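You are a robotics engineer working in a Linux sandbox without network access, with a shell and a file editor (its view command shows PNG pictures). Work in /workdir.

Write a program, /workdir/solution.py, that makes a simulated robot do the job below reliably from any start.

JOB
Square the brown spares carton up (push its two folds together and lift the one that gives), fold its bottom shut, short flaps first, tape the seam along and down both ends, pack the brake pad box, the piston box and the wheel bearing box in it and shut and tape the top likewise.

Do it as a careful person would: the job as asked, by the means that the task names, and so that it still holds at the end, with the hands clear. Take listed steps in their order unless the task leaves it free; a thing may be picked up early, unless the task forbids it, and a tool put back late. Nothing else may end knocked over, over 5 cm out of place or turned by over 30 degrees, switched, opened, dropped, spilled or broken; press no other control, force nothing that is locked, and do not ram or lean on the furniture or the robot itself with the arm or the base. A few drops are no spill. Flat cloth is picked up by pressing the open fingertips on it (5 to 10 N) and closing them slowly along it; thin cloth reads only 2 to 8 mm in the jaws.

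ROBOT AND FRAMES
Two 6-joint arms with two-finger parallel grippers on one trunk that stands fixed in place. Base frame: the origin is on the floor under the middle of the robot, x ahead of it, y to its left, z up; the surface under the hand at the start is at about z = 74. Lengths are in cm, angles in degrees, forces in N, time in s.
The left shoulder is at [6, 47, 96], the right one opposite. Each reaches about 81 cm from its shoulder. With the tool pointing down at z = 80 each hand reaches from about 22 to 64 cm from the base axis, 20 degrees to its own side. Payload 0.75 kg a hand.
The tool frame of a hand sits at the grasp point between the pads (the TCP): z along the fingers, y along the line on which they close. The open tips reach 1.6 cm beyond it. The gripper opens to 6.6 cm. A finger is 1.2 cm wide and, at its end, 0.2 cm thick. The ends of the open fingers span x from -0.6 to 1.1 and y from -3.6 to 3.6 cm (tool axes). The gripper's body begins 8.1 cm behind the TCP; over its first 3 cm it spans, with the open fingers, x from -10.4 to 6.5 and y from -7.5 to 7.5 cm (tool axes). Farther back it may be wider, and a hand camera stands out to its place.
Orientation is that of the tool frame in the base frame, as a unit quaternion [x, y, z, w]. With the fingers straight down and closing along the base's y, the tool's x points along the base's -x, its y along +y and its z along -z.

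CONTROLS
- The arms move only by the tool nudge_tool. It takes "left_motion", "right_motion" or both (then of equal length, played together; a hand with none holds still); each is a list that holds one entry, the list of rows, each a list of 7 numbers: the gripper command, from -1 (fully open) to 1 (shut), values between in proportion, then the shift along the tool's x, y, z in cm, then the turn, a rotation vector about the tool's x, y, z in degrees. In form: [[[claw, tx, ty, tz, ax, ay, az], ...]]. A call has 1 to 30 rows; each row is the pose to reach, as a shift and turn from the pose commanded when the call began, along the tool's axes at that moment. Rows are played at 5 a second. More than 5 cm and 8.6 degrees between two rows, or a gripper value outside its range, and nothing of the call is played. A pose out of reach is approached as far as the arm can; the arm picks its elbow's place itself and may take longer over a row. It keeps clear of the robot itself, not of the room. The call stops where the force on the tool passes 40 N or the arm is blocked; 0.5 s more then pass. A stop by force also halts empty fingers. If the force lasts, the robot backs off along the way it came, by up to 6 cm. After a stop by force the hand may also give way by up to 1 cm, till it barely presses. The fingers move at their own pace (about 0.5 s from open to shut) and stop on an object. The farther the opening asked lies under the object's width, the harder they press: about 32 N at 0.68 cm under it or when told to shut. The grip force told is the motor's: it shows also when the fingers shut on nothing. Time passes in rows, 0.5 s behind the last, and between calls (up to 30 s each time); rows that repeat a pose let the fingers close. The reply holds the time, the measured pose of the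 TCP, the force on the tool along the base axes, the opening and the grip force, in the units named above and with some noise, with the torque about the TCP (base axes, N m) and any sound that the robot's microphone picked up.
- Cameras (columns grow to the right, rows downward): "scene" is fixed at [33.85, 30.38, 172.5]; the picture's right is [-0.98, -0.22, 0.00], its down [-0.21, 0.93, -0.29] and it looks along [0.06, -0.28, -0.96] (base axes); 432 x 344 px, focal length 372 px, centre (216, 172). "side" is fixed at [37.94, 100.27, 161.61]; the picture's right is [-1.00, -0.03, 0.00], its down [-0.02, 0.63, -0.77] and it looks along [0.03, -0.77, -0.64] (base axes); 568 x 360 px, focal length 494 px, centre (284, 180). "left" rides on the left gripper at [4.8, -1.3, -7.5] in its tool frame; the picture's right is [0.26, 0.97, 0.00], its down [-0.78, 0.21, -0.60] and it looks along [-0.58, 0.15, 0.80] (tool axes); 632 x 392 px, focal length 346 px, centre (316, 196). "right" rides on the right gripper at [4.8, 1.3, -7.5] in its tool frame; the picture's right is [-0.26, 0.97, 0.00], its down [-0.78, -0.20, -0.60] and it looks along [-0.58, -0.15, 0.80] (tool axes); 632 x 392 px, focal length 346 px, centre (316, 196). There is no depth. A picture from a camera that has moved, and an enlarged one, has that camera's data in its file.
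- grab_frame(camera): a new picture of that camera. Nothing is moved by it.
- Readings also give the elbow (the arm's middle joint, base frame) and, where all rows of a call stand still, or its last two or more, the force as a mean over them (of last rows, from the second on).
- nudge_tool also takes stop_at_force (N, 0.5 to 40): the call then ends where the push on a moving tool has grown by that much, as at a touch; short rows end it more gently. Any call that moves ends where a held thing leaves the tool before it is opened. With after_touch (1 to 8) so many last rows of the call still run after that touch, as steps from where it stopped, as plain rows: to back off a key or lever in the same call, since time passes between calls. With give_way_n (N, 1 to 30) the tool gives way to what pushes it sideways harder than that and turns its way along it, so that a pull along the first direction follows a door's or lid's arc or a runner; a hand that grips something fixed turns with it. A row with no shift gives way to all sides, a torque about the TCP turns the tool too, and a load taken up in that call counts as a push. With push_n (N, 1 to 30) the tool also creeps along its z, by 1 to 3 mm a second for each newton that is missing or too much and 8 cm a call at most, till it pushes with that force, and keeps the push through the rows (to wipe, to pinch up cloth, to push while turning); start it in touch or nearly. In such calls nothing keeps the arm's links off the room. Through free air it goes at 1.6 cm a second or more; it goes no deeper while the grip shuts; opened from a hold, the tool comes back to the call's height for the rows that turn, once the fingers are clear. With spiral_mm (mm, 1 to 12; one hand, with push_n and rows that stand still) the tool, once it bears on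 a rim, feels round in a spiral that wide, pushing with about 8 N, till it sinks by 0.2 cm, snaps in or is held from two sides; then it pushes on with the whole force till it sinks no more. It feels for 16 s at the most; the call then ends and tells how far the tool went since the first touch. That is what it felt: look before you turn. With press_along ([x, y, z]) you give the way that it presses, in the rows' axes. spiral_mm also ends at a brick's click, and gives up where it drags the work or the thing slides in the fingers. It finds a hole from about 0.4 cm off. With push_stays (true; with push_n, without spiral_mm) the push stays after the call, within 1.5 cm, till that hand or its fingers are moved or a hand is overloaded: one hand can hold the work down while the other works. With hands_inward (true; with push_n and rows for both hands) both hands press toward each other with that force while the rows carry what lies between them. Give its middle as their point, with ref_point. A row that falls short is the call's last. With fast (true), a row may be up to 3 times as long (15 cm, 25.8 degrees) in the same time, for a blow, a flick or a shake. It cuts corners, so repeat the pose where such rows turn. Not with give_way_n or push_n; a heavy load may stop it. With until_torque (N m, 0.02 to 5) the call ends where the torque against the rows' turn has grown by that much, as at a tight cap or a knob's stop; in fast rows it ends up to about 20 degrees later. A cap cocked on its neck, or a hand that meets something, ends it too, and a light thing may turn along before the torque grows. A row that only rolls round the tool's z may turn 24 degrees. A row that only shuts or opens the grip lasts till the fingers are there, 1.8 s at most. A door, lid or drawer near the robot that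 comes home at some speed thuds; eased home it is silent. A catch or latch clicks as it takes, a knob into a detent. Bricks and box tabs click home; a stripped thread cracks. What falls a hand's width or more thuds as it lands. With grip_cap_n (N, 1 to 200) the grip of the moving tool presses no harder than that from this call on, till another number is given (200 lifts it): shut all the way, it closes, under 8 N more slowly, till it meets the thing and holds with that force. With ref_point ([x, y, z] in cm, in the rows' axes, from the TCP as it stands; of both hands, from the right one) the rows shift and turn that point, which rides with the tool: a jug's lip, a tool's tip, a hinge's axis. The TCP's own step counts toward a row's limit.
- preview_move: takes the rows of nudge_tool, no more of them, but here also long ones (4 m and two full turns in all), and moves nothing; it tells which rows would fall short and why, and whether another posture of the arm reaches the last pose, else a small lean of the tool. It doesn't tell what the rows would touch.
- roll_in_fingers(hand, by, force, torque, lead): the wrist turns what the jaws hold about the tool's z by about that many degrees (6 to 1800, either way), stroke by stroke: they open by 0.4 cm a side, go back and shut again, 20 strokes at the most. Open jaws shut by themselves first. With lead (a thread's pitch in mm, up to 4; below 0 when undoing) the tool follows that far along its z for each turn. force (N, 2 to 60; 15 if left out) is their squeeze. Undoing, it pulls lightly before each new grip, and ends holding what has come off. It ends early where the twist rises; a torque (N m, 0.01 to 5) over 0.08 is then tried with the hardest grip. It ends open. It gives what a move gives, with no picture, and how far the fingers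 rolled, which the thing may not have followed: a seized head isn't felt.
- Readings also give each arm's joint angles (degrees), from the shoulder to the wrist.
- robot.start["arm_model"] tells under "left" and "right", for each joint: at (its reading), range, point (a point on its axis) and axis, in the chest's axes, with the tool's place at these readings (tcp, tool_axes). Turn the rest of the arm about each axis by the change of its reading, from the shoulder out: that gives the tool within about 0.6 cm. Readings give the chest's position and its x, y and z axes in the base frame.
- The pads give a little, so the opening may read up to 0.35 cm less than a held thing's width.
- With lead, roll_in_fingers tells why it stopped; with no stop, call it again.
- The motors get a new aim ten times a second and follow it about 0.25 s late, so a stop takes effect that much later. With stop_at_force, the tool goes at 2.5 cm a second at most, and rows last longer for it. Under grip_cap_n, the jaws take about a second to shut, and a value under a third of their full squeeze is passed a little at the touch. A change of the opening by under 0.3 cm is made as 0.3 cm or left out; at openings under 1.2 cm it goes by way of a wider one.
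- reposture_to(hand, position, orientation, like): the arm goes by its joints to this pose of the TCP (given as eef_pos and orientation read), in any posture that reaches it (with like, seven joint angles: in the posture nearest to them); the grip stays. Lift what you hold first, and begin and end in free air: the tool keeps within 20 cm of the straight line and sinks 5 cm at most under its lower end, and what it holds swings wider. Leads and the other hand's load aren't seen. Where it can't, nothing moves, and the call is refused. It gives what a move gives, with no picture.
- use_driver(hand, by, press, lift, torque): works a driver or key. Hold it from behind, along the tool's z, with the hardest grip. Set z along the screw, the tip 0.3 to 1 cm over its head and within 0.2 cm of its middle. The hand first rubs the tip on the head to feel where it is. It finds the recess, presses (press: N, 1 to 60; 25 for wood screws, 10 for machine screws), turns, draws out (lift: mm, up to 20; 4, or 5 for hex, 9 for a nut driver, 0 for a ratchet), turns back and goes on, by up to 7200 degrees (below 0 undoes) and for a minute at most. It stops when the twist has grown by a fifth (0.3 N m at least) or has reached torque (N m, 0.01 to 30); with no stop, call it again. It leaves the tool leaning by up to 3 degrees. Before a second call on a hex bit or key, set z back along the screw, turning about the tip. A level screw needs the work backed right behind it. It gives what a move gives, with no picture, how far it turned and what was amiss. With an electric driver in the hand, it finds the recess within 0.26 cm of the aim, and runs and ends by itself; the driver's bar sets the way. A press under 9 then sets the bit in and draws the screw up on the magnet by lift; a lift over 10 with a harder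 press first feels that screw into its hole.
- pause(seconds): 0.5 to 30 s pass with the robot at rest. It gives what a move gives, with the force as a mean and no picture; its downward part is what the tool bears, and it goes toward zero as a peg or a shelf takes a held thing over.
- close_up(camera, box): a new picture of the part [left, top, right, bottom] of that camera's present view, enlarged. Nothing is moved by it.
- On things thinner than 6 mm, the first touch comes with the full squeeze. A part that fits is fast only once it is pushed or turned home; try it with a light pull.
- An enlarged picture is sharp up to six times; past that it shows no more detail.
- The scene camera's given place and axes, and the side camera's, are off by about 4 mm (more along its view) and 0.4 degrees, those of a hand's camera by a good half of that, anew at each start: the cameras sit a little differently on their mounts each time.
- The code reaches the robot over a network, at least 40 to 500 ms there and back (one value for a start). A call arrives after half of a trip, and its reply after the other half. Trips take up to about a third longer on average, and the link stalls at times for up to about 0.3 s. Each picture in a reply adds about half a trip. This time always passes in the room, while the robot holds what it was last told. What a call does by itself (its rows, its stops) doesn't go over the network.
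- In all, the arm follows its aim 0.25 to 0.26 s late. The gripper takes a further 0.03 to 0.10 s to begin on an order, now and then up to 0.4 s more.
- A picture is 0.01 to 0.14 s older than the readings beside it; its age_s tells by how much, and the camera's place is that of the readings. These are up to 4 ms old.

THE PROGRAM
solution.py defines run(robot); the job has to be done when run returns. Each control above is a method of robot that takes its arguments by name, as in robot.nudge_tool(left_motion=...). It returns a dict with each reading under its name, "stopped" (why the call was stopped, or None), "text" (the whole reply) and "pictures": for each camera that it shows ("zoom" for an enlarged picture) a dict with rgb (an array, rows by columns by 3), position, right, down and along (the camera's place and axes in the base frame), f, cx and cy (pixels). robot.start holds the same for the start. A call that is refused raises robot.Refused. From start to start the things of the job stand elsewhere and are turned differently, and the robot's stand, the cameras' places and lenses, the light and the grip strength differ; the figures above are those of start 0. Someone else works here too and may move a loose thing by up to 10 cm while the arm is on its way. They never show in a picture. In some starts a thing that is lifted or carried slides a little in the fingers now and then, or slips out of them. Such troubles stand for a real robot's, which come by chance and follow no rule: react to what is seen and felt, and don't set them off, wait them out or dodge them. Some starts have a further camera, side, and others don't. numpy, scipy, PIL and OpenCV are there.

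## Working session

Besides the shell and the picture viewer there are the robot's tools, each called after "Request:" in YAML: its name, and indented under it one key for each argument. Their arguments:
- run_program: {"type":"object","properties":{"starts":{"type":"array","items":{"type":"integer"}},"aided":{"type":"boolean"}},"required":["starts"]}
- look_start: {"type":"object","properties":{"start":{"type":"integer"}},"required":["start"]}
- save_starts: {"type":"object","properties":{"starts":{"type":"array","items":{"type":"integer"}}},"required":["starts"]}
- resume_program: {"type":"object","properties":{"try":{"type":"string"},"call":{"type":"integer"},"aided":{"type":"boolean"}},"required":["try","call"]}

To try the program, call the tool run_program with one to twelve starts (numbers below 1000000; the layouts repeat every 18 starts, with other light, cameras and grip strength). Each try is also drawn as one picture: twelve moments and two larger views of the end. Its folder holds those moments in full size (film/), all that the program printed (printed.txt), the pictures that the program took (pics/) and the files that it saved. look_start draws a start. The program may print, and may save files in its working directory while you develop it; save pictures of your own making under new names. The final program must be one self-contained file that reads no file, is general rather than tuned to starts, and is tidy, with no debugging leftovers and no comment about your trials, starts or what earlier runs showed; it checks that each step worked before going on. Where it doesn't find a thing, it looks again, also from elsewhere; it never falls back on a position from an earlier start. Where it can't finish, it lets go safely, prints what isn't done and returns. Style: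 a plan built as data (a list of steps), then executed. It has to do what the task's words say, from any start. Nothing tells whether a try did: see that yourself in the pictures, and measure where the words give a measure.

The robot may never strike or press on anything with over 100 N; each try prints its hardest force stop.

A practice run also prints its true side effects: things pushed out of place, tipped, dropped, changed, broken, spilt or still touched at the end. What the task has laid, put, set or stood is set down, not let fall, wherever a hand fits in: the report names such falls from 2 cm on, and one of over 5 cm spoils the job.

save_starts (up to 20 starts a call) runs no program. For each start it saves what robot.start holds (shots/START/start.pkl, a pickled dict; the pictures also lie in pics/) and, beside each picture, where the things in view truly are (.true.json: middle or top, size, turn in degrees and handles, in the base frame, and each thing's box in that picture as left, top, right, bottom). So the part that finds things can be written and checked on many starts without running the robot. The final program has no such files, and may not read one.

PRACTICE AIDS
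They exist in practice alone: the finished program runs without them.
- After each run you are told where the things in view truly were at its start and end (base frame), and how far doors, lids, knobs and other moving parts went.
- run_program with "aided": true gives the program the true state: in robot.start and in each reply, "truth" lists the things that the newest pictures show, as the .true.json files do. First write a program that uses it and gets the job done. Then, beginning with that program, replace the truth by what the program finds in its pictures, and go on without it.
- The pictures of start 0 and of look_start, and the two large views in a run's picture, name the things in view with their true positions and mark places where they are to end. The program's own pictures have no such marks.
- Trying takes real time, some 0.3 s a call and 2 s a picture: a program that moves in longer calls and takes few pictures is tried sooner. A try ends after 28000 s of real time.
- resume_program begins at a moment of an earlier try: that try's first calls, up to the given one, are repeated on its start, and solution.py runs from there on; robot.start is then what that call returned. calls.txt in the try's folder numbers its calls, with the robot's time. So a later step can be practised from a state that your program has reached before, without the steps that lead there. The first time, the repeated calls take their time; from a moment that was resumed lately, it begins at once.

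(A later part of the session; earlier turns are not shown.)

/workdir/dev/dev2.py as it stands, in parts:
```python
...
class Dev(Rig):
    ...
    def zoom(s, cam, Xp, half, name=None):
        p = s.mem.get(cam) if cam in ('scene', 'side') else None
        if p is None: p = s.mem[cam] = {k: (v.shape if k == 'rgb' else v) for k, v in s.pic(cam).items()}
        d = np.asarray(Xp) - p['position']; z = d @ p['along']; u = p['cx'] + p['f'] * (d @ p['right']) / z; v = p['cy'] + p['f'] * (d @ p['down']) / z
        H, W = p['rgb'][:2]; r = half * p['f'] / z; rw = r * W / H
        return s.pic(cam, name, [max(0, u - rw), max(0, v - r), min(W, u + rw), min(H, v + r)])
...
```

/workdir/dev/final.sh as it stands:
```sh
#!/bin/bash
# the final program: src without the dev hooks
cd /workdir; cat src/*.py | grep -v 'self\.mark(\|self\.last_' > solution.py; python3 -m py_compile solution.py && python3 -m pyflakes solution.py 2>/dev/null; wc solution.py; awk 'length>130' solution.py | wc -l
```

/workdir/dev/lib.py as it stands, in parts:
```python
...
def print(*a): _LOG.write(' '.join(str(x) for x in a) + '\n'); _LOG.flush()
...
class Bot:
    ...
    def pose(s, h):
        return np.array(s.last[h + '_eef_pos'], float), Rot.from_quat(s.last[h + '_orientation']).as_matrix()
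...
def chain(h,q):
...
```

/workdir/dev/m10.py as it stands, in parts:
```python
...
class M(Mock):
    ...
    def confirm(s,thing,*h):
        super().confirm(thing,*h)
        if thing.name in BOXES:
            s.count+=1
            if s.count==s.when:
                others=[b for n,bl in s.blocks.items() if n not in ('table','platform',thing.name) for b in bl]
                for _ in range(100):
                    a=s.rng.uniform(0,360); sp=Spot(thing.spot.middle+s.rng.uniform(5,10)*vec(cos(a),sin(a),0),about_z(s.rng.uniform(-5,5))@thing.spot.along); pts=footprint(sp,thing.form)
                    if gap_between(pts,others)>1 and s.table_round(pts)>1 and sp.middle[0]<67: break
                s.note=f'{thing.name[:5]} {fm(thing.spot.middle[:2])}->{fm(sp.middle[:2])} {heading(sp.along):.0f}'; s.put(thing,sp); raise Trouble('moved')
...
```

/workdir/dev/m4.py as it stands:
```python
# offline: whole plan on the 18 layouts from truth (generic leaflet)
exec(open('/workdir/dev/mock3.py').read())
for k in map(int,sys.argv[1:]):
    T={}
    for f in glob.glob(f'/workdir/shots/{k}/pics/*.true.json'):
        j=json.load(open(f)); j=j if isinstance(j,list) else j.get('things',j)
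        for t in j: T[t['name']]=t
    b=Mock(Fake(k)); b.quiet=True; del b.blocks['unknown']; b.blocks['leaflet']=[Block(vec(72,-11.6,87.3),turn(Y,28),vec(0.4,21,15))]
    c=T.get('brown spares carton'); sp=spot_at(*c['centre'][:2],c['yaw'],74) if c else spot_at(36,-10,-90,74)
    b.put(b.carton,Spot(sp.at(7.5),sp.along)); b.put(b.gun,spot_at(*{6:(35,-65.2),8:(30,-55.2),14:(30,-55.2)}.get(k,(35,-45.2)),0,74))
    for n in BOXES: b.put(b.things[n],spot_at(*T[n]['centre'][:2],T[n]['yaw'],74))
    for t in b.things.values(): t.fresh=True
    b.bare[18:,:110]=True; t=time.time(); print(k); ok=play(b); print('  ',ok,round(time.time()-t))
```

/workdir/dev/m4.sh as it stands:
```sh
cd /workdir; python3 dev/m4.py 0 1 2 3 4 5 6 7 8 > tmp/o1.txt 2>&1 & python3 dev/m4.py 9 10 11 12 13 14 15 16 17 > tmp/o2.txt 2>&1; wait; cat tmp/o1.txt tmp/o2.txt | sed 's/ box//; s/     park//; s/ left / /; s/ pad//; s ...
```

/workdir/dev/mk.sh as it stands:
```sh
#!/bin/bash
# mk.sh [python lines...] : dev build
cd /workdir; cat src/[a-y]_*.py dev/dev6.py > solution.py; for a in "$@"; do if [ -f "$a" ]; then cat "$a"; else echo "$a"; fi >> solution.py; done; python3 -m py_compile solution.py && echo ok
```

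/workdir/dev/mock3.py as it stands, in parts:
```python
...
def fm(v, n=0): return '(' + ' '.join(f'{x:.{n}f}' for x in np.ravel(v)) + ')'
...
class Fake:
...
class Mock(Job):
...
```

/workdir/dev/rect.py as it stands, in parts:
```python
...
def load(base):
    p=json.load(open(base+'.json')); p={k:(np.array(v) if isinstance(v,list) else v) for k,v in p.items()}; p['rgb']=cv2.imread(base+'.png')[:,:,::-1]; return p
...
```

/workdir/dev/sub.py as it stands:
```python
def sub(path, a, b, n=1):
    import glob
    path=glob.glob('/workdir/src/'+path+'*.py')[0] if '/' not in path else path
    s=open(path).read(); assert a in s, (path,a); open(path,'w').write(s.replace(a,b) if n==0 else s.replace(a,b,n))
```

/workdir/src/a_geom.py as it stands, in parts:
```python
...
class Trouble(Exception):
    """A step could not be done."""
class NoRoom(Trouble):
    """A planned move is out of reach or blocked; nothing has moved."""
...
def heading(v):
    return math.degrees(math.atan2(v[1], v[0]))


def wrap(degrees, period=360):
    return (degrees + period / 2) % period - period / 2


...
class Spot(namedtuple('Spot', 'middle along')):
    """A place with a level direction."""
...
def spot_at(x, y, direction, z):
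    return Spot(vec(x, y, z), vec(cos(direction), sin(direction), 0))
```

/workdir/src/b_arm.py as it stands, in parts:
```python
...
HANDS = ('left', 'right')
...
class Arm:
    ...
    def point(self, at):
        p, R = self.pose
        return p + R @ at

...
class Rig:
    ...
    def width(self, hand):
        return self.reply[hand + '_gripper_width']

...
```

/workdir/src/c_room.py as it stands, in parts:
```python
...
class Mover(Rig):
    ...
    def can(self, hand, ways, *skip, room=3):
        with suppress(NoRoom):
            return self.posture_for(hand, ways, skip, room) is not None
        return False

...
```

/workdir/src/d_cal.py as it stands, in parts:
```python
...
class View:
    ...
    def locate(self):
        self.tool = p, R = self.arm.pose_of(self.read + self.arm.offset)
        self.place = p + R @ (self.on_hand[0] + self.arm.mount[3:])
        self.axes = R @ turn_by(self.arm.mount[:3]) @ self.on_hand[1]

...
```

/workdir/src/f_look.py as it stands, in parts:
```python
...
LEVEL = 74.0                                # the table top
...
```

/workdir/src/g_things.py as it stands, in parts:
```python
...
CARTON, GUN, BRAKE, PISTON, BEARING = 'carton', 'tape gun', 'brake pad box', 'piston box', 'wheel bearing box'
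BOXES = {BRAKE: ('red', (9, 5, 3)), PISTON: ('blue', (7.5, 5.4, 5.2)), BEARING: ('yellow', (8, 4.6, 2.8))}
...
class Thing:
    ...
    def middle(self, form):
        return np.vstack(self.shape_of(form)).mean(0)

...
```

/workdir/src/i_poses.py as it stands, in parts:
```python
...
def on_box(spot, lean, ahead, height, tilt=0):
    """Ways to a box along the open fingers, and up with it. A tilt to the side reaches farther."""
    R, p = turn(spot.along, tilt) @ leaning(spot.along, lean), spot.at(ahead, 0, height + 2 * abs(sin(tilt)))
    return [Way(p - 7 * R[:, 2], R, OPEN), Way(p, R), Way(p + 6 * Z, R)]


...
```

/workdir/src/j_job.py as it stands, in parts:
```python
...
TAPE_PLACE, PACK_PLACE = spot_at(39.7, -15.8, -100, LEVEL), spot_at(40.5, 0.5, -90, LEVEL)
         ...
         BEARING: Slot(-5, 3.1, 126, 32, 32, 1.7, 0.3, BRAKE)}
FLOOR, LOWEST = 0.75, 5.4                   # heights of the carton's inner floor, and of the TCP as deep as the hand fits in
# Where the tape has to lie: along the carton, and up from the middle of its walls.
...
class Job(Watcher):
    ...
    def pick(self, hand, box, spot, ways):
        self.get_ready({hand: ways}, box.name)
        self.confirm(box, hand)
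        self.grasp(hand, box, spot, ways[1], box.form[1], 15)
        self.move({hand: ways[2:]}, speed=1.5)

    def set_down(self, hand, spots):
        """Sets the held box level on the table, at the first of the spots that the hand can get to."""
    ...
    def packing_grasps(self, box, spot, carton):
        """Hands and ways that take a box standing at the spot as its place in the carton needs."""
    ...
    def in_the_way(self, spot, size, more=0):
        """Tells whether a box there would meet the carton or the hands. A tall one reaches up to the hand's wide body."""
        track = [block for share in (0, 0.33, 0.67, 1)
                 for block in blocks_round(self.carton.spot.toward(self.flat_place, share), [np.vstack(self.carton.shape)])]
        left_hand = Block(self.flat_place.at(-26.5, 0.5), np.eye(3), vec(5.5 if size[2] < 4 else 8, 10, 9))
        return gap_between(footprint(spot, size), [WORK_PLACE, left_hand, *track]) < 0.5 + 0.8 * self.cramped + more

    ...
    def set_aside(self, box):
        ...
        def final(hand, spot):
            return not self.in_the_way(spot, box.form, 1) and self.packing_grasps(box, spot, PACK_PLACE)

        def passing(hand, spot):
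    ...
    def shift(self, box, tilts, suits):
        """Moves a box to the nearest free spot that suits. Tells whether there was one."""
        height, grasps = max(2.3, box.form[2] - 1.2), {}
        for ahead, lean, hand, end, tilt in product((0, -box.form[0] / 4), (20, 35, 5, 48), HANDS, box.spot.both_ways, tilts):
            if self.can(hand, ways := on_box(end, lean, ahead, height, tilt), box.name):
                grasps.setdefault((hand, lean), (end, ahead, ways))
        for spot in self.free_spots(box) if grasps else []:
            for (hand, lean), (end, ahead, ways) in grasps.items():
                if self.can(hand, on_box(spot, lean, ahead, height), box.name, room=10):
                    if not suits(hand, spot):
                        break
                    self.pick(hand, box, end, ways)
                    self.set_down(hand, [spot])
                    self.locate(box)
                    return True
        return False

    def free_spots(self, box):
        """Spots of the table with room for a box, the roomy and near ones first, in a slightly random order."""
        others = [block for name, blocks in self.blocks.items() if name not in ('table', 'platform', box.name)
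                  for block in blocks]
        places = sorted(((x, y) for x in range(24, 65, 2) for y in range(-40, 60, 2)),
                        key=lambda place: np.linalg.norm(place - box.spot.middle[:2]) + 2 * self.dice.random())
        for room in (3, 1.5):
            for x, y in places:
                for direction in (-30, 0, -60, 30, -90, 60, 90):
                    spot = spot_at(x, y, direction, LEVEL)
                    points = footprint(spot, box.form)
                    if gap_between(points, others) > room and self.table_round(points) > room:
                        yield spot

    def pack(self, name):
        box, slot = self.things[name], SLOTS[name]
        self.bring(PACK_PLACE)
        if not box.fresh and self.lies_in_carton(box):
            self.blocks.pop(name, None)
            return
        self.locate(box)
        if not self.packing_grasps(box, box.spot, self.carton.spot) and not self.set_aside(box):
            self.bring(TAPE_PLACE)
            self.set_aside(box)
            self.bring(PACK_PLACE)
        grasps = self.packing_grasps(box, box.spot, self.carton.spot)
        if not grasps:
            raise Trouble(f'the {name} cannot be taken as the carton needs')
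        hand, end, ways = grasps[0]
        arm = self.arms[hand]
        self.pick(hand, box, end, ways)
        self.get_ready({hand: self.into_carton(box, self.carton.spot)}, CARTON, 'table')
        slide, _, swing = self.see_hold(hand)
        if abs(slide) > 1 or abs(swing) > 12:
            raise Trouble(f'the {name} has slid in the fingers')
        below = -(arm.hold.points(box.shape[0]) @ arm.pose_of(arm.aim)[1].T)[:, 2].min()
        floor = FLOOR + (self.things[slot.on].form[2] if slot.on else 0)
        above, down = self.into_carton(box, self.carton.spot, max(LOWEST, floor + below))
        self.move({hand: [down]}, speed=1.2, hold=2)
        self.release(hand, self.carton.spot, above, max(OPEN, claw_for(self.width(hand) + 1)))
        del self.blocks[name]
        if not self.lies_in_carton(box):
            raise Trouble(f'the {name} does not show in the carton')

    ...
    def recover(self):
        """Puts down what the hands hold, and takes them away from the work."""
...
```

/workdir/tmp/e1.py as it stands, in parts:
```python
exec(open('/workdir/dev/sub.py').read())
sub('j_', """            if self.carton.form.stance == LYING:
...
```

Request:
resume_program:
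  try: "151_start117"
  call: 443
  aided: true

```text
start 117: the program ran to its end; ended at 1315 s after 77 calls; force stops 0; side effects: none; picture: runs/154_start117/film.png
truly, at the start (base frame, cm): brown spares carton middle [40.0, -13.2, 74.2], turned -70.0 degrees; brake pad box middle [30.5, 5.8, 75.5], turned 48.0 degrees; brown spares carton inside top [35.8, -14.8, 81.8], turned -70.0 degrees; piston box middle [57.3, -0.1, 76.6], turned 83.0 degrees; wheel bearing box middle [43.9, 7.1, 75.4], turned -151.0 degrees; brown spares carton back wall middle [45.2, -27.3, 75.1], turned to 178.0 degrees (shut 90.0, open 0.0); brown spares carton back bottom flap middle [36.8, -30.4, 75.1], turned to 0.0 degrees (shut 90.0, open 0.0); brown spares carton right bottom flap middle [38.2, -33.1, 74.4], turned to -0.0 degrees (shut 90.0, open 0.0); brown spares carton right wall middle [46.2, -30.2, 74.4], turned to 2.0 degrees (shut 90.0, open 0.0); brown spares carton left wall middle [38.9, -10.4, 74.8], turned to 2.0 degrees (shut 90.0, open 0.0); brown spares carton left top flap middle [46.9, -7.5, 74.8], turned to 0.0 degrees (shut 90.0, open 0.0); brown spares carton back top flap middle [53.5, -24.2, 75.1], turned to 0.0 degrees (shut 90.0, open 0.0); brown spares carton left bottom flap middle [30.9, -13.4, 74.8], turned to 0.0 degrees (shut 90.0, open 0.0); brown spares carton right top flap middle [54.2, -27.2, 74.4], turned to -0.0 degrees (shut 90.0, open 0.0); brown spares carton front bottom flap middle [31.6, -16.3, 74.2], turned to 0.0 degrees (shut 90.0, open 0.0); brown spares carton front top flap middle [48.3, -10.2, 74.2], turned to 0.0 degrees (shut 90.0, open 0.0)
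truly, at the end (base frame, cm): brown spares carton middle [48.3, 0.5, 79.2], turned -90.0 degrees; brake pad box middle [42.1, 4.5, 76.2], turned 37.0 degrees; brown spares carton inside top [40.6, 0.5, 74.8], turned -90.0 degrees; piston box middle [42.6, -4.4, 77.3], turned -43.0 degrees; wheel bearing box middle [42.2, 4.4, 79.1], turned -143.0 degrees; brown spares carton right top flap middle [40.6, -10.1, 87.7], turned to 1.4 degrees (shut 90.0, open 0.0); brown spares carton left top flap middle [40.6, 11.1, 87.7], turned to 1.0 degrees (shut 90.0, open 0.0); brown spares carton back top flap middle [33.0, 0.5, 88.1], turned to 1.3 degrees (shut 90.0, open 0.0); brown spares carton front top flap middle [48.3, 0.5, 88.1], turned to -0.2 degrees (shut 90.0, open 0.0); brown spares carton right wall middle [40.6, -10.2, 79.2], turned to 89.8 degrees (shut 90.0, open 0.0); brown spares carton left wall middle [40.6, 11.2, 79.2], turned to 89.8 degrees (shut 90.0, open 0.0); brown spares carton back wall middle [32.9, 0.5, 79.2], turned to 90.2 degrees (shut 90.0, open 0.0); brown spares carton right bottom flap middle [40.6, -6.4, 74.6], turned to 89.8 degrees (shut 90.0, open 0.0); brown spares carton left bottom flap middle [40.6, 7.4, 74.6], turned to 89.8 degrees (shut 90.0, open 0.0); brown spares carton back bottom flap middle [36.7, 0.5, 74.2], turned to 90.1 degrees (shut 90.0, open 0.0); brown spares carton front bottom flap middle [44.4, 0.5, 74.2], turned to 90.1 degrees (shut 90.0, open 0.0)
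truly, parts that move: brown spares carton back wall turns from 90 (shut) to 0 (open) degrees: 178 at the start, 45.1 to 178 on the way, 90.2 at the end; brown spares carton back bottom flap turns from 90 (shut) to 0 (open) degrees: 0 at the start, 0 to 90.4 on the way, 90.1 at the end; brown spares carton right bottom flap turns from 90 (shut) to 0 (open) degrees: -0 at the start, -0 to 114.9 on the way, 89.8 at the end; brown spares carton right wall turns from 90 (shut) to 0 (open) degrees: 2 at the start, 2 to 134.9 on the way, 89.8 at the end; brown spares carton left wall turns from 90 (shut) to 0 (open) degrees: 2 at the start, 2 to 134.9 on the way, 89.8 at the end; brown spares carton left top flap turns from 90 (shut) to 0 (open) degrees: 0 at the start, 0 to 1 on the way, 1 at the end; brown spares carton back top flap turns from 90 (shut) to 0 (open) degrees: 0 at the start, -1.1 to 3.5 on the way, 1.3 at the end; brown spares carton left bottom flap turns from 90 (shut) to 0 (open) degrees: 0 at the start, 0 to 114.4 on the way, 89.8 at the end
```

```bash
cd /workdir && cut -c1-130 runs/154_start117/log.txt
```

```text
resumed 1135.2 1135.2
goal (45.5 2.5) -84.0
  [1153] v93 confirm carton 0/148090 err(-0.11 -0.05 0.42)
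  [1177] v95 ok carton (90 0 0 0) (45.5 2.6 -83.7) err(-0.08 -0.03 0.25) mis 0.014 firm 1843 next (90 0 28 0) -124 W(90) b(90 90 9
  [1177.4] after  C(45.5 2.6 79.2) y-84 W(90) b(90 90 90 90) t(1 1 0 1) |l e(-0.3 -0.1 0.2) F(1 -2 -1) |r e(0.0 0.1 0.2) F(1 2 -2)
goal (40.5 0.5) -90.0
  [1195] v97 confirm carton 0/148908 err(-0.08 -0.03 0.25)
  [1223] v99 ok carton (90 0 0 0) (40.5 0.4 -90.0) err(-0.16 0.04 -0.03) mis 0.021 firm 1726 next (90 0 28 0) -108 W(90) b(90 90 9
  [1223.4] after  C(40.7 0.4 79.2) y-90 W(90) b(90 90 90 90) t(1 1 0 1) |l e(-0.4 0.0 0.2) F(1 -1 -1) |r e(0.0 0.1 0.2) F(0 1 -3)
goal (36.5 -2.0) -96.00000000000001
  [1240] v101 confirm carton 0/148438 err(-0.16 0.04 -0.03)
  [1268] v103 ok carton (90 0 0 0) (36.6 -2.0 -96.1) err(-0.06 -0.04 -0.13) mis 0.016 firm 1535 next (90 0 28 0) -61 W(90) b(90 90
  [1267.8] after  C(36.6 -2.0 79.2) y-96 W(90) b(90 90 90 90) t(1 1 0 1) |l e(-0.4 -0.1 0.3) F(0 -1 -1) |r e(-0.1 0.0 0.0) F(2 2 -
goal (40.5 0.5) -90.0
  [1288] v105 confirm carton 0/148442 err(-0.06 -0.04 -0.13)
  [1314] v107 ok carton (90 0 0 0) (40.5 0.5 -89.9) err(-0.12 0.01 0.06) mis 0.022 firm 1652 next (90 0 51 0) -62 W(90) b(90 90 90
  [1314.1] after  C(40.6 0.5 79.2) y-90 W(90) b(90 90 90 90) t(1 1 0 1) |l e(-0.1 -0.0 0.1) F(1 -1 -1) |r e(0.2 0.1 -0.2) F(0 1 -3
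real 131 clock 1314.1
```

```bash
cd /workdir && cat > tmp/e2.py <<'EOF'
exec(open('/workdir/dev/sub.py').read())
sub('j_', """            return not self.in_the_way(spot, box.form, 1) and self.packing_grasps(box, spot, PACK_PLACE)
""", """            return not self.in_the_way(spot, box.form, 1) and all(
                self.packing_grasps(box, Spot(spot.middle + play, spot.along), PACK_PLACE) for play in (X, -X, Y, -Y))
""")
sub('j_', "(20, 35, 5, 48), HANDS, box.spot.both_ways, tilts):", "BOX_LEANS, HANDS, box.spot.both_ways, tilts):")
sub('j_', "FLOOR, LOWEST = ", "BOX_LEANS = 20, 35, 5, 48, 59               # of a hand that sets a box aside; the flatter ones reach farther\nFLOOR, LOWEST = ")
sub('j_', "raise Trouble(f'the {name} cannot be taken as the carton needs')", "raise NoRoom(f'the {name} cannot be taken as the carton needs')")
sub('j_', '''        """Spots of the table with room for a box, the roomy and near ones first, in a slightly random order."""
''', '''        """Spots of the table with room for a box: the roomy, near and handy ones first, in a slightly random order."""
        def cost(place):
            moved, reach = (np.linalg.norm(place - point[:2]) for point in (box.spot.middle, self.arms['left'].shoulder))
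            return moved + 2.5 * max(0, reach - 54) + 2 * self.dice.random()

''')
sub('j_', """        places = sorted(((x, y) for x in range(24, 65, 2) for y in range(-40, 60, 2)),
                        key=lambda place: np.linalg.norm(place - box.spot.middle[:2]) + 2 * self.dice.random())
""", """        places = sorted(product(range(24, 65, 2), range(-40, 60, 2)), key=cost)
""")
EOF
python3 tmp/e2.py; sed -i 's/sp.middle\[0\]<67/sp.middle[0]<73/' dev/m10.py; (python3 dev/m10.py 0 30 > tmp/o1.txt 2>&1 & python3 dev/m10.py 30 60 > tmp/o2.txt 2>&1; wait); cat tmp/o1.txt tmp/o2.txt | cut -c1-170
```

```text
0 0 True  4 parks 2 0 []
1 1 True wheel (61 17)->(55 14) 28 7 parks 3 0 []
2 9 True  15 parks 4 0 []
3 10 True  14 parks 3 0 []
4 11 True  7 parks 3 0 []
5 12 True  6 parks 2 0 []
6 13 True pisto (43 31)->(43 40) 1 9 parks 3 0 []
7 14 True  10 parks 3 0 []
8 15 True  8 parks 3 0 []
9 16 True brake (46 37)->(50 40) 27 6 parks 3 0 []
10 17 True  7 parks 3 0 []
11 18 True wheel (49 30)->(54 28) 156 4 parks 1 0 []
12 19 True  7 parks 2 0 []
13 20 True  7 parks 2 0 []
14 21 True brake (32 6)->(39 10) 82 8 parks 3 0 []
15 22 True  7 parks 3 0 []
16 23 True pisto (42 32)->(38 36) 8 6 parks 3 0 []
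17 24 True  13 parks 3 0 []
18 25 True  7 parks 2 0 []
19 26 True wheel (30 16)->(37 18) -3 7 parks 3 0 []
20 27 True  15 parks 4 0 []
21 28 True wheel (60 -8)->(58 -13) 93 16 parks 3 0 []
22 29 True  7 parks 3 0 []
23 30 True pisto (37 26)->(38 35) 97 6 parks 2 0 []
24 31 True brake (52 18)->(54 12) -85 9 parks 4 0 []
25 32 True pisto (38 32)->(42 27) 0 9 parks 3 0 []
26 33 True  8 parks 3 0 []
27 34 True pisto (51 29)->(49 34) 58 5 parks 2 0 []
28 35 True wheel (52 18)->(62 18) -56 7 parks 3 0 []
29 36 True  4 parks 2 0 []
30 37 True brake (34 25)->(36 15) 128 9 parks 2 0 []
31 38 True wheel (58 27)->(52 31) -16 7 parks 2 0 []
32 39 True  7 parks 3 0 []
33 40 True  6 parks 3 0 []
34 41 True pisto (42 28)->(47 23) 61 8 parks 3 0 []
35 42 True brake (33 3)->(35 -2) -4 13 parks 3 0 []
36 43 True pisto (54 30)->(57 35) -58 6 parks 2 0 []
37 44 True wheel (37 10)->(27 13) 68 7 parks 3 0 []
38 45 False pisto (57 -0)->(65 4) 84 17 parks 2 8 ['pack the pisto the piston box cannot be taken as the carton needs', 'pack the pisto the piston box cannot be taken as 
39 46 True  13 parks 3 0 []
40 47 True wheel (42 32)->(34 29) -5 7 parks 3 0 []
41 48 True  6 parks 2 0 []
42 100 True brake (47 5)->(38 9) 11 17 parks 3 0 []
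43 104 True pisto (36 32)->(43 36) 2 10 parks 3 0 []
44 107 True  7 parks 3 0 []
45 110 True  7 parks 2 0 []
46 111 True pisto (54 22)->(49 22) -90 8 parks 3 0 []
47 112 True pisto (51 12)->(48 20) 5 8 parks 3 0 []
48 117 True brake (30 6)->(37 10) 46 16 parks 4 0 []
49 118 True brake (47 5)->(44 1) 12 14 parks 3 0 []
50 0 True  4 parks 2 0 []
51 1 True pisto (54 26)->(60 26) -86 6 parks 2 0 []
52 9 True  14 parks 4 0 []
53 10 True  13 parks 3 0 []
54 11 True brake (32 8)->(39 5) 36 9 parks 3 0 []
55 12 True  6 parks 2 0 []
56 13 True brake (52 18)->(44 20) -91 8 parks 3 0 []
57 14 True brake (54 16)->(45 18) 113 10 parks 3 0 []
58 15 True pisto (36 31)->(40 23) 2 7 parks 3 0 []
59 16 True  4 parks 3 0 []
```

```bash
cd /workdir && cat > dev/m11.py <<'EOF'
# which far box poses can be grasped at all
exec(open('/workdir/dev/mock3.py').read())
S=pickle.load(open('/workdir/tmp/surveys.pkl','rb'))
if len(sys.argv)<2:
    for k in sorted(S):
        if 18<=k<36: print(k%18,[(n[:4],fm(S[k]['things'][n][0][:2]),round(wrap(heading(S[k]['things'][n][1]),180))) for n in BOXES if S[k]['things'][n][0][0]>52])
    sys.exit()
b=Mock(Fake(0)); b.blocks.pop('unknown',None)
box=b.things[list(BOXES)[int(sys.argv[1])]]
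for y in (-12,0,12,24):
    for x in (62,65,68,71):
        o=''
        for h in range(0,180,10):
            sp=spot_at(x,y,h,LEVEL); height=max(2.3,box.form[2]-1.2)
            r=next((t for t,(ahead,lean,hand,end) in product((0,-9,9,-17,17,-26,26),product((0,-box.form[0]/4),BOX_LEANS,HANDS,sp.both_ways)) if end.along[0]>-0.5 and b.can(hand,on_box(end,lean,ahead,height,t),box.name)),None)
            o+='#' if r is None else {0:'.',9:'1',17:'2',26:'3'}[abs(r)]
        print(x,y,o,flush=True)
EOF
python3 dev/m11.py; (python3 dev/m11.py 1 > tmp/o1.txt 2>&1 & python3 dev/m11.py 2 > tmp/o2.txt 2>&1; wait); paste tmp/o1.txt tmp/o2.txt
```

```text
0 [('pist', '(56 18)', 80)]
1 [('whee', '(61 17)', 26)]
2 [('brak', '(53 10)', 41), ('whee', '(58 27)', -11)]
3 [('pist', '(52 18)', 5), ('whee', '(53 5)', -6)]
4 [('whee', '(62 7)', -46)]
5 [('whee', '(55 10)', 37)]
6 [('whee', '(55 -2)', -19)]
7 [('pist', '(57 10)', 19), ('whee', '(60 23)', 41)]
8 [('brak', '(58 7)', -31)]
9 [('pist', '(57 -0)', 82)]
10 [('whee', '(60 -8)', -89)]
11 []
12 [('whee', '(64 29)', 23)]
13 []
14 [('brak', '(54 16)', -66)]
15 [('whee', '(55 14)', -10)]
16 []
17 []
62 -12 ##################	62 -12 ##################
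65 -12 ##################	65 -12 ##################
68 -12 ##################	68 -12 ##################
71 -12 ##################	71 -12 ##################
62 0 ##################	62 0 ##################
65 0 ##################	65 0 ##################
68 0 ##################	68 0 ##################
71 0 ##################	71 0 ##################
62 12 ##################	62 12 ##################
65 12 ##################	65 12 ##################
68 12 ##################	68 12 ##################
71 12 ##################	71 12 ##################
62 24 ##################	62 24 ##################
65 24 ##################	65 24 ##################
68 24 ##################	68 24 ##################
71 24 ##################	71 24 ##################
```

```bash
cd /workdir && sed -i "s/b.blocks.pop('unknown',None)/b.blocks={k:b.blocks[k] for k in ('table','platform')}/" dev/m11.py && (python3 dev/m11.py 1 > tmp/o1.txt 2>&1 & python3 dev/m11.py 2 > tmp/o2.txt 2>&1; wait); paste tmp/o1.txt tmp/o2.txt; grep -n "leaflet" src/*.py | cut -c1-200
```

```text
62 -12 .........1223321..	62 -12 .........1233321..
65 -12 ........1233#3321.	65 -12 ........123###332.
68 -12 .......13#######31	68 -12 .......23#######32
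71 -12 2....12##########3	71 -12 31...23###########
62 0 31.....13#31.....1	62 0 32.....23#32.....2
65 0 ##231#3#####3#132#	65 0 ##################
68 0 ##################	68 0 ##################
71 0 ##################	71 0 ##################
62 12 ...1233221........	62 12 ...1233321........
65 12 ..1233#3321.......	65 12 ..233###321.......
68 12 .13#######31......	68 12 .23#######32......
71 12 23##########21....	71 12 3###########32...1
62 24 ......11..........	62 24 ......111.........
65 24 .....12211........	65 24 .....12221........
68 24 ....1233321.......	68 24 ....1233321.......
71 24 ...123###331......	71 24 ...233###332......
src/d_cal.py:64:    """The colour of the table, from the whitest parts of pictures of the leaflet, which is a little warmer."""
src/f_look.py:21:        raise Trouble('the leaflet was not seen')
src/f_look.py:35:        self.blocks['leaflet'] = [Block(vec(78, 0, 88), turn(Y, 25), vec(16, 90, 20))]
src/f_look.py:49:        view.backdrop = cover(view, hulls_of(self.blocks['leaflet'])) | (np.abs(ground[..., :2] - (45, 0)) > (35, 85)).any(-1)
src/f_look.py:78:        """Finds the errors of both arms' readings from many pictures of the leaflet, and where that stands."""
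src/f_look.py:98:                self.blocks['leaflet'] = [board_through(bundle.points, self.dice)]
src/j_job.py:380:        others = [block for name in (CARTON, 'leaflet', 'platform') for block in self.blocks[name]]
```

```bash
cd /workdir && sed -n 1,110p src/b_arm.py
```

```text
# --------------------------------------------------------------------------- arms
HANDS = ('left', 'right')
SIDES = {'left': 1, 'right': -1}
OTHER = {'left': 'right', 'right': 'left'}
SHOULDERS = {hand: vec(6, 47 * side, 96) for hand, side in SIDES.items()}
OPEN, SHUT = -1.0, 1.0
TIP = vec(0.5, 0, 1.7)                      # middle of the shut fingertips, in tool axes
LIMITS = vec((-175, 175), (-104, 70), (20, 178), (-175, 175), (-105, 126), (-175, 175))
UPPER_ARM, FOREARM, WRIST = vec(6, 0, 30), 30.0, 20.0
SAG = vec(0, 0.16, 0.145, 0.7, 0.2, 0)      # degrees that each joint gives per N m of the arm's weight
GIVE = vec(0.9, 0.38, 0.29, 0.72, 0.45, 3)  # degrees that each joint gives per N m from outside
STICK = vec(0.16, 0.22, 0.43, 0.16, 0.22, 0.08)
STICK_PER_LOAD = vec(0, 0.085, 0, 0, 0, 0)

# A waypoint: the point `at` of the tool goes to p, with the tool's axes R, pressing there with `force`.
Way = namedtuple('Way', 'p R claw force at', defaults=(None, None, None, None))


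class Arm:
    """Kinematics of one arm, and the commands that bring its soft joints to a true pose."""

    def __init__(self, name):
        self.name, self.shoulder, self.side = name, SHOULDERS[name], SIDES[name]
        self.offset = np.zeros(6)           # true joint angles less the readings
        self.shift = np.zeros(3)            # true place of the shoulder less the given one
        self.mount = np.zeros(6)            # the hand camera's error on its mount: turn and shift
        self.white = np.ones(3)             # the colour in which that camera shows the table
        self.lean = np.zeros(6)             # the side from which each joint's friction was taken up
        self.trim = np.zeros(6)
        self.force = np.zeros(3)
        self.at = np.zeros(3)
        self.hold = None                    # what is held, and how
        self.load = None                    # the mass that the hand bears, and its middle in tool axes
        self.claw = OPEN
        self.read = self.aim = self.sent = None

    def links(self, q):
        """Joint axes, points on them, the TCP and the tool's axes."""
        s = -self.side
        waist = about_z(s * q[0])
        shoulder = self.shoulder + self.shift
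        elbow = shoulder + waist @ about_y(q[1]) @ UPPER_ARM
        fore = waist @ about_y(q[1] + q[2])
        wrist = elbow + FOREARM * fore[:, 2]
        rolled = fore @ about_z(s * q[3])
        R = rolled @ about_y(q[4]) @ about_z(s * q[5])
        axes = np.array([s * Z, waist[:, 1], waist[:, 1], s * fore[:, 2], rolled[:, 1], s * R[:, 2]])
        points = np.array([shoulder, shoulder, elbow, wrist, wrist, wrist])
        return axes, points, wrist + WRIST * R[:, 2], R

    def pose_of(self, q):
        return self.links(q)[2:]

    def postures(self, p, R):
        """The joint angles that reach a pose, whatever their limits."""
        s = -self.side
        w = p - WRIST * R[:, 2] - self.shoulder - self.shift
        a, d = np.linalg.norm(UPPER_ARM), np.linalg.norm(w)
        if not 5 < d < a + FOREARM - 0.01:
            return []
        crank = math.degrees(math.atan2(UPPER_ARM[0], UPPER_ARM[2]))
        bend = math.degrees(math.acos((d * d - a * a - FOREARM ** 2) / (2 * a * FOREARM)))
        rise = math.degrees(math.atan2(math.hypot(w[0], w[1]), w[2])
                            - math.acos((d * d + a * a - FOREARM ** 2) / (2 * a * d)))
        M = (about_z(heading(w)) @ about_y(rise + bend)).T @ R
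        pitch = math.degrees(math.acos(min(1.0, max(-1.0, M[2, 2]))))
        return [vec(s * heading(w), rise - crank, bend + crank, s * heading(k * M[:, 2]), k * pitch,
                    s * heading((-k * M[2, 0], k * M[2, 1]))) for k in (1, -1)]

    def nearest(self, p, R, q):
        options = [q + wrap(other - q) for other in self.postures(p, R)]
        return min(options, key=lambda other: np.abs(other - q).sum()) if options else None

    def room(self, q):
        """Degrees left before the nearest joint limit."""
        q = q - self.offset
        return min(np.min(q - LIMITS[:, 0]), np.min(LIMITS[:, 1] - q))

    @property
    def joints(self):
        return self.read + self.offset

    @property
    def pose(self):
        return self.pose_of(self.joints)

    def point(self, at):
        p, R = self.pose
        return p + R @ at

    def command_for(self, q, lean, force, at):
        """The pose to command so that the arm comes to rest at the true joint angles q."""
        axes, points, p, R = self.links(q)

        def torques(place, push):
            return np.einsum('ij,ij->i', axes, np.cross(place - points, push)) / 100

        elbow, wrist = points[2], points[3]
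        weight = np.zeros(6)
        for joints, mass, middle in ((2, 0.8, 0.3 * self.shoulder + 0.7 * elbow), (3, 0.73, 0.4 * elbow + 0.6 * wrist),
                                     (5, 0.12, wrist + 4 * R[:, 2]), (6, 0.6, wrist + R @ vec(-1, 0, 9.5))):
            weight[:joints] += torques(middle, -9.81 * mass * Z)[:joints]
        outside = torques(p + R @ at, -force)
        if self.load:
            outside += torques(p + R @ self.load[1], -9.81 * self.load[0] * Z)
        stick = STICK + STICK_PER_LOAD * np.abs(weight + outside)
        p, R = self.pose_of(q - self.offset - SAG * weight - GIVE * outside + lean * stick + self.trim)
        return p - self.shift, R
```

```bash
cd /workdir && cat > dev/t_tilt.py <<'EOF'
def main(b):
    for name, lean, tilt, ahead in ((PISTON, 59, 0, -1), (BEARING, 59, 0, -1), (PISTON, 20, 26, 0), (BEARING, 20, 26, 0), (PISTON, 48, 26, -1), (BEARING, 35, 26, -1)):
        box = b.things[name]
        try:
            b.locate(box); height = max(2.3, box.form[2] - 1.2)
            for end, t in product(box.spot.both_ways, (tilt, -tilt)):
                if b.can('left', ways := on_box(end, lean, ahead * box.form[0] / 4, height, t), name): break
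            else: print('no grasp', name, lean, tilt); continue
            print('TRY', name, lean, t)
            b.pick('left', box, end, ways); b.zoom('side', b.arms['left'].pose[0], 10, f't_{name[:3]}{lean}_{tilt}'); print('width', b.width('left'))
            b.set_down('left', chain([end], b.free_spots(box)))
        except Trouble as e: print('T', e); b.recover()
    for n in (PISTON, BEARING): b.locate(b.things[n])
EOF
bash dev/mk.sh "FROM='151_start117'" "MARKS=True" dev/t_tilt.py; grep -n "ok pis\|ok whe\|ok bra" runs/151_start117/log.txt | cut -c1-70; ls shots/9/pics | head -8
```

```text
ok
5:  [122] v19 ok brake   (30.3 5.7 47.2) err(-0.24 -0.06 -0.82) mis 0.
6:  [122] v19 ok piston  (57.3 -0.3 82.7) err(-0.03 -0.16 -0.27) mis 0
7:  [122] v19 ok wheel   (43.8 7.0 28.6) err(-0.08 -0.05 -0.39) mis 0.
11:  [165] v22 ok wheel   (52.1 18.1 -60.7) err(0.02 -0.02 -0.72) mis 
14:  [208] v25 ok brake   (29.9 18.1 -89.6) err(-0.07 -0.06 0.40) mis 
17:  [247] v28 ok piston  (45.9 8.0 29.4) err(-0.02 -0.08 -0.61) mis 0
20:  [295] v31 ok piston  (62.1 9.8 -30.7) err(0.01 -0.16 -0.74) mis 0
110:  [959] v77 ok brake   (29.9 18.2 -90.0) err(-0.11 -0.04 -0.05) mi
117:  [1016] v82 ok piston  (62.1 9.9 -30.7) err(-0.00 -0.14 -0.74) mi
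123:  [1081] v87 ok wheel   (52.1 18.1 -60.5) err(-0.01 -0.01 -0.52) m
000_left.json
000_left.png
000_left.true.json
000_right.json
000_right.png
000_right.true.json
000_scene.json
000_scene.png
```

Request:
resume_program:
  try: "151_start117"
  call: 351
  aided: true

```text
start 117: the program ran to its end; ended at 1030 s after 64 calls; force stops 0; side effects: none; picture: runs/155_start117/film.png
truly, at the start (base frame, cm): brown spares carton middle [40.0, -13.2, 74.2], turned -70.0 degrees; brake pad box middle [30.5, 5.8, 75.5], turned 48.0 degrees; brown spares carton inside top [35.8, -14.8, 81.8], turned -70.0 degrees; piston box middle [57.3, -0.1, 76.6], turned 83.0 degrees; wheel bearing box middle [43.9, 7.1, 75.4], turned -151.0 degrees; brown spares carton back wall middle [45.2, -27.3, 75.1], turned to 178.0 degrees (shut 90.0, open 0.0); brown spares carton back bottom flap middle [36.8, -30.4, 75.1], turned to 0.0 degrees (shut 90.0, open 0.0); brown spares carton right bottom flap middle [38.2, -33.1, 74.4], turned to -0.0 degrees (shut 90.0, open 0.0); brown spares carton right wall middle [46.2, -30.2, 74.4], turned to 2.0 degrees (shut 90.0, open 0.0); brown spares carton left wall middle [38.9, -10.4, 74.8], turned to 2.0 degrees (shut 90.0, open 0.0); brown spares carton left top flap middle [46.9, -7.5, 74.8], turned to 0.0 degrees (shut 90.0, open 0.0); brown spares carton back top flap middle [53.5, -24.2, 75.1], turned to 0.0 degrees (shut 90.0, open 0.0); brown spares carton left bottom flap middle [30.9, -13.4, 74.8], turned to 0.0 degrees (shut 90.0, open 0.0); brown spares carton right top flap middle [54.2, -27.2, 74.4], turned to -0.0 degrees (shut 90.0, open 0.0); brown spares carton front bottom flap middle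 [31.6, -16.3, 74.2], turned to 0.0 degrees (shut 90.0, open 0.0); brown spares carton front top flap middle [48.3, -10.2, 74.2], turned to 0.0 degrees (shut 90.0, open 0.0)
truly, at the end (base frame, cm): brown spares carton middle [33.0, -15.0, 86.6], turned -102.0 degrees; brake pad box middle [30.0, 18.2, 75.5], turned -90.0 degrees; brown spares carton inside top [40.5, -16.6, 91.1], turned -102.0 degrees; piston box middle [62.7, 11.1, 76.6], turned -35.0 degrees; wheel bearing box middle [52.2, 19.1, 75.4], turned 111.0 degrees; brown spares carton right bottom flap middle [39.0, -23.3, 91.3], turned to 90.0 degrees (shut 90.0, open 0.0); brown spares carton front bottom flap middle [36.7, -15.8, 91.7], turned to 90.2 degrees (shut 90.0, open 0.0); brown spares carton back bottom flap middle [44.2, -17.5, 91.7], turned to 90.3 degrees (shut 90.0, open 0.0); brown spares carton left bottom flap middle [41.9, -9.9, 91.3], turned to 90.0 degrees (shut 90.0, open 0.0); brown spares carton right wall middle [38.2, -27.1, 86.6], turned to 89.8 degrees (shut 90.0, open 0.0); brown spares carton back wall middle [48.0, -18.3, 86.6], turned to 90.2 degrees (shut 90.0, open 0.0); brown spares carton left wall middle [42.8, -6.2, 86.6], turned to 89.8 degrees (shut 90.0, open 0.0); brown spares carton right top flap middle [38.2, -27.1, 78.2], turned to -0.0 degrees (shut 90.0, open 0.0); brown spares carton front top flap middle [33.0, -15.0, 77.8], turned to -0.2 degrees (shut 90.0, open 0.0); brown spares carton left top flap middle [42.8, -6.2, 78.2], turned to 0.0 degrees (shut 90.0, open 0.0); brown spares carton back top flap middle [47.9, -18.3, 77.8], turned to 1.5 degrees (shut 90.0, open 0.0)
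truly, parts that move: brown spares carton back wall turns from 90 (shut) to 0 (open) degrees: 178 at the start, 45.1 to 178 on the way, 90.2 at the end; brown spares carton back bottom flap turns from 90 (shut) to 0 (open) degrees: 0 at the start, 0 to 90.4 on the way, 90.3 at the end; brown spares carton right bottom flap turns from 90 (shut) to 0 (open) degrees: -0 at the start, -0 to 114.9 on the way, 90 at the end; brown spares carton right wall turns from 90 (shut) to 0 (open) degrees: 2 at the start, 2 to 134.9 on the way, 89.8 at the end; brown spares carton left wall turns from 90 (shut) to 0 (open) degrees: 2 at the start, 2 to 134.9 on the way, 89.8 at the end; brown spares carton left top flap turns from 90 (shut) to 0 (open) degrees: 0 at the start, 0 to 0 on the way, 0 at the end; brown spares carton back top flap turns from 90 (shut) to 0 (open) degrees: 0 at the start, -1.1 to 3.5 on the way, 1.5 at the end; brown spares carton left bottom flap turns from 90 (shut) to 0 (open) degrees: 0 at the start, 0 to 114.4 on the way, 90 at the end
```

```bash
cd /workdir && cut -c1-130 runs/155_start117/log.txt; ls runs/155_start117 | head -30 | tr '\n' ' '
```

```text
resumed 889.1 889.1
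  [893] v73 ok piston  (62.1 9.8 -31.3) err(0.02 -0.15 -1.28) mis 0.000 firm 152
no grasp piston box 59 0
  [903] v74 ok wheel   (52.1 18.1 -60.5) err(-0.01 -0.03 -0.51) mis 0.000 firm 134
TRY wheel bearing box 59 0
  [910] v75 confirm wheel  12/13325 err(-0.01 -0.03 -0.51)
width 4.58
  [919] v76 hold wheel  (-0.0 -0.2 0.5 -1.0 0.1) mis 0.000 w 4.58 err(-0.2 -0.1 -0.0)
  [932] v77 ok piston  (62.1 9.8 -31.2) err(-0.01 -0.16 -1.19) mis 0.000 firm 154
no grasp piston box 20 26
  [943] v78 ok wheel   (52.4 18.1 -61.2) err(0.02 -0.12 -0.21) mis 0.000 firm 127
TRY wheel bearing box 20 26
  [947] v79 confirm wheel  0/16917 err(0.02 -0.12 -0.21)
T the fingers have not closed on the wheel bearing box
  [967] v80 ok piston  (62.1 9.8 -30.6) err(0.01 -0.17 -0.64) mis 0.000 firm 187
TRY piston box 48 26
  [977] v81 confirm piston 0/17263 err(0.01 -0.17 -0.64)
T the fingers have not closed on the piston box
  [992] v82 ok wheel   (53.3 19.0 -60.9) err(0.03 -0.05 -0.92) mis 0.000 firm 135
TRY wheel bearing box 35 -26
  [997] v83 confirm wheel  1/15946 err(0.03 -0.05 -0.92)
T the fingers have not closed on the wheel bearing box
  [1020] v84 ok piston  (62.7 11.0 -35.7) err(0.01 -0.13 -0.72) mis 0.000 firm 154
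  [1030] v85 ok wheel   (52.2 19.0 -69.1) err(-0.04 -0.09 -0.07) mis 0.000 firm 129
real 98 clock 1029.9
calls.txt film film.png log.txt pics printed.txt solution.py state.pkl t_whe59_0.png v073local.jpg v074local.jpg v075confl.jpg v076see_l.jpg v077local.jpg v078local.jpg v079confl.jpg v080local.jpg v081confl.jpg v082local.jpg v083confl.jpg v084local.jpg v085local.jpg views2.pkl 
```

```bash
cd /workdir
bash dev/m4.sh | grep -c True; bash dev/final.sh; cp solution.py old/final_156.py; rm -rf old/src_156; cp -r src old/src_156
```

```text
18
  1999  12580 104118 solution.py
0
```

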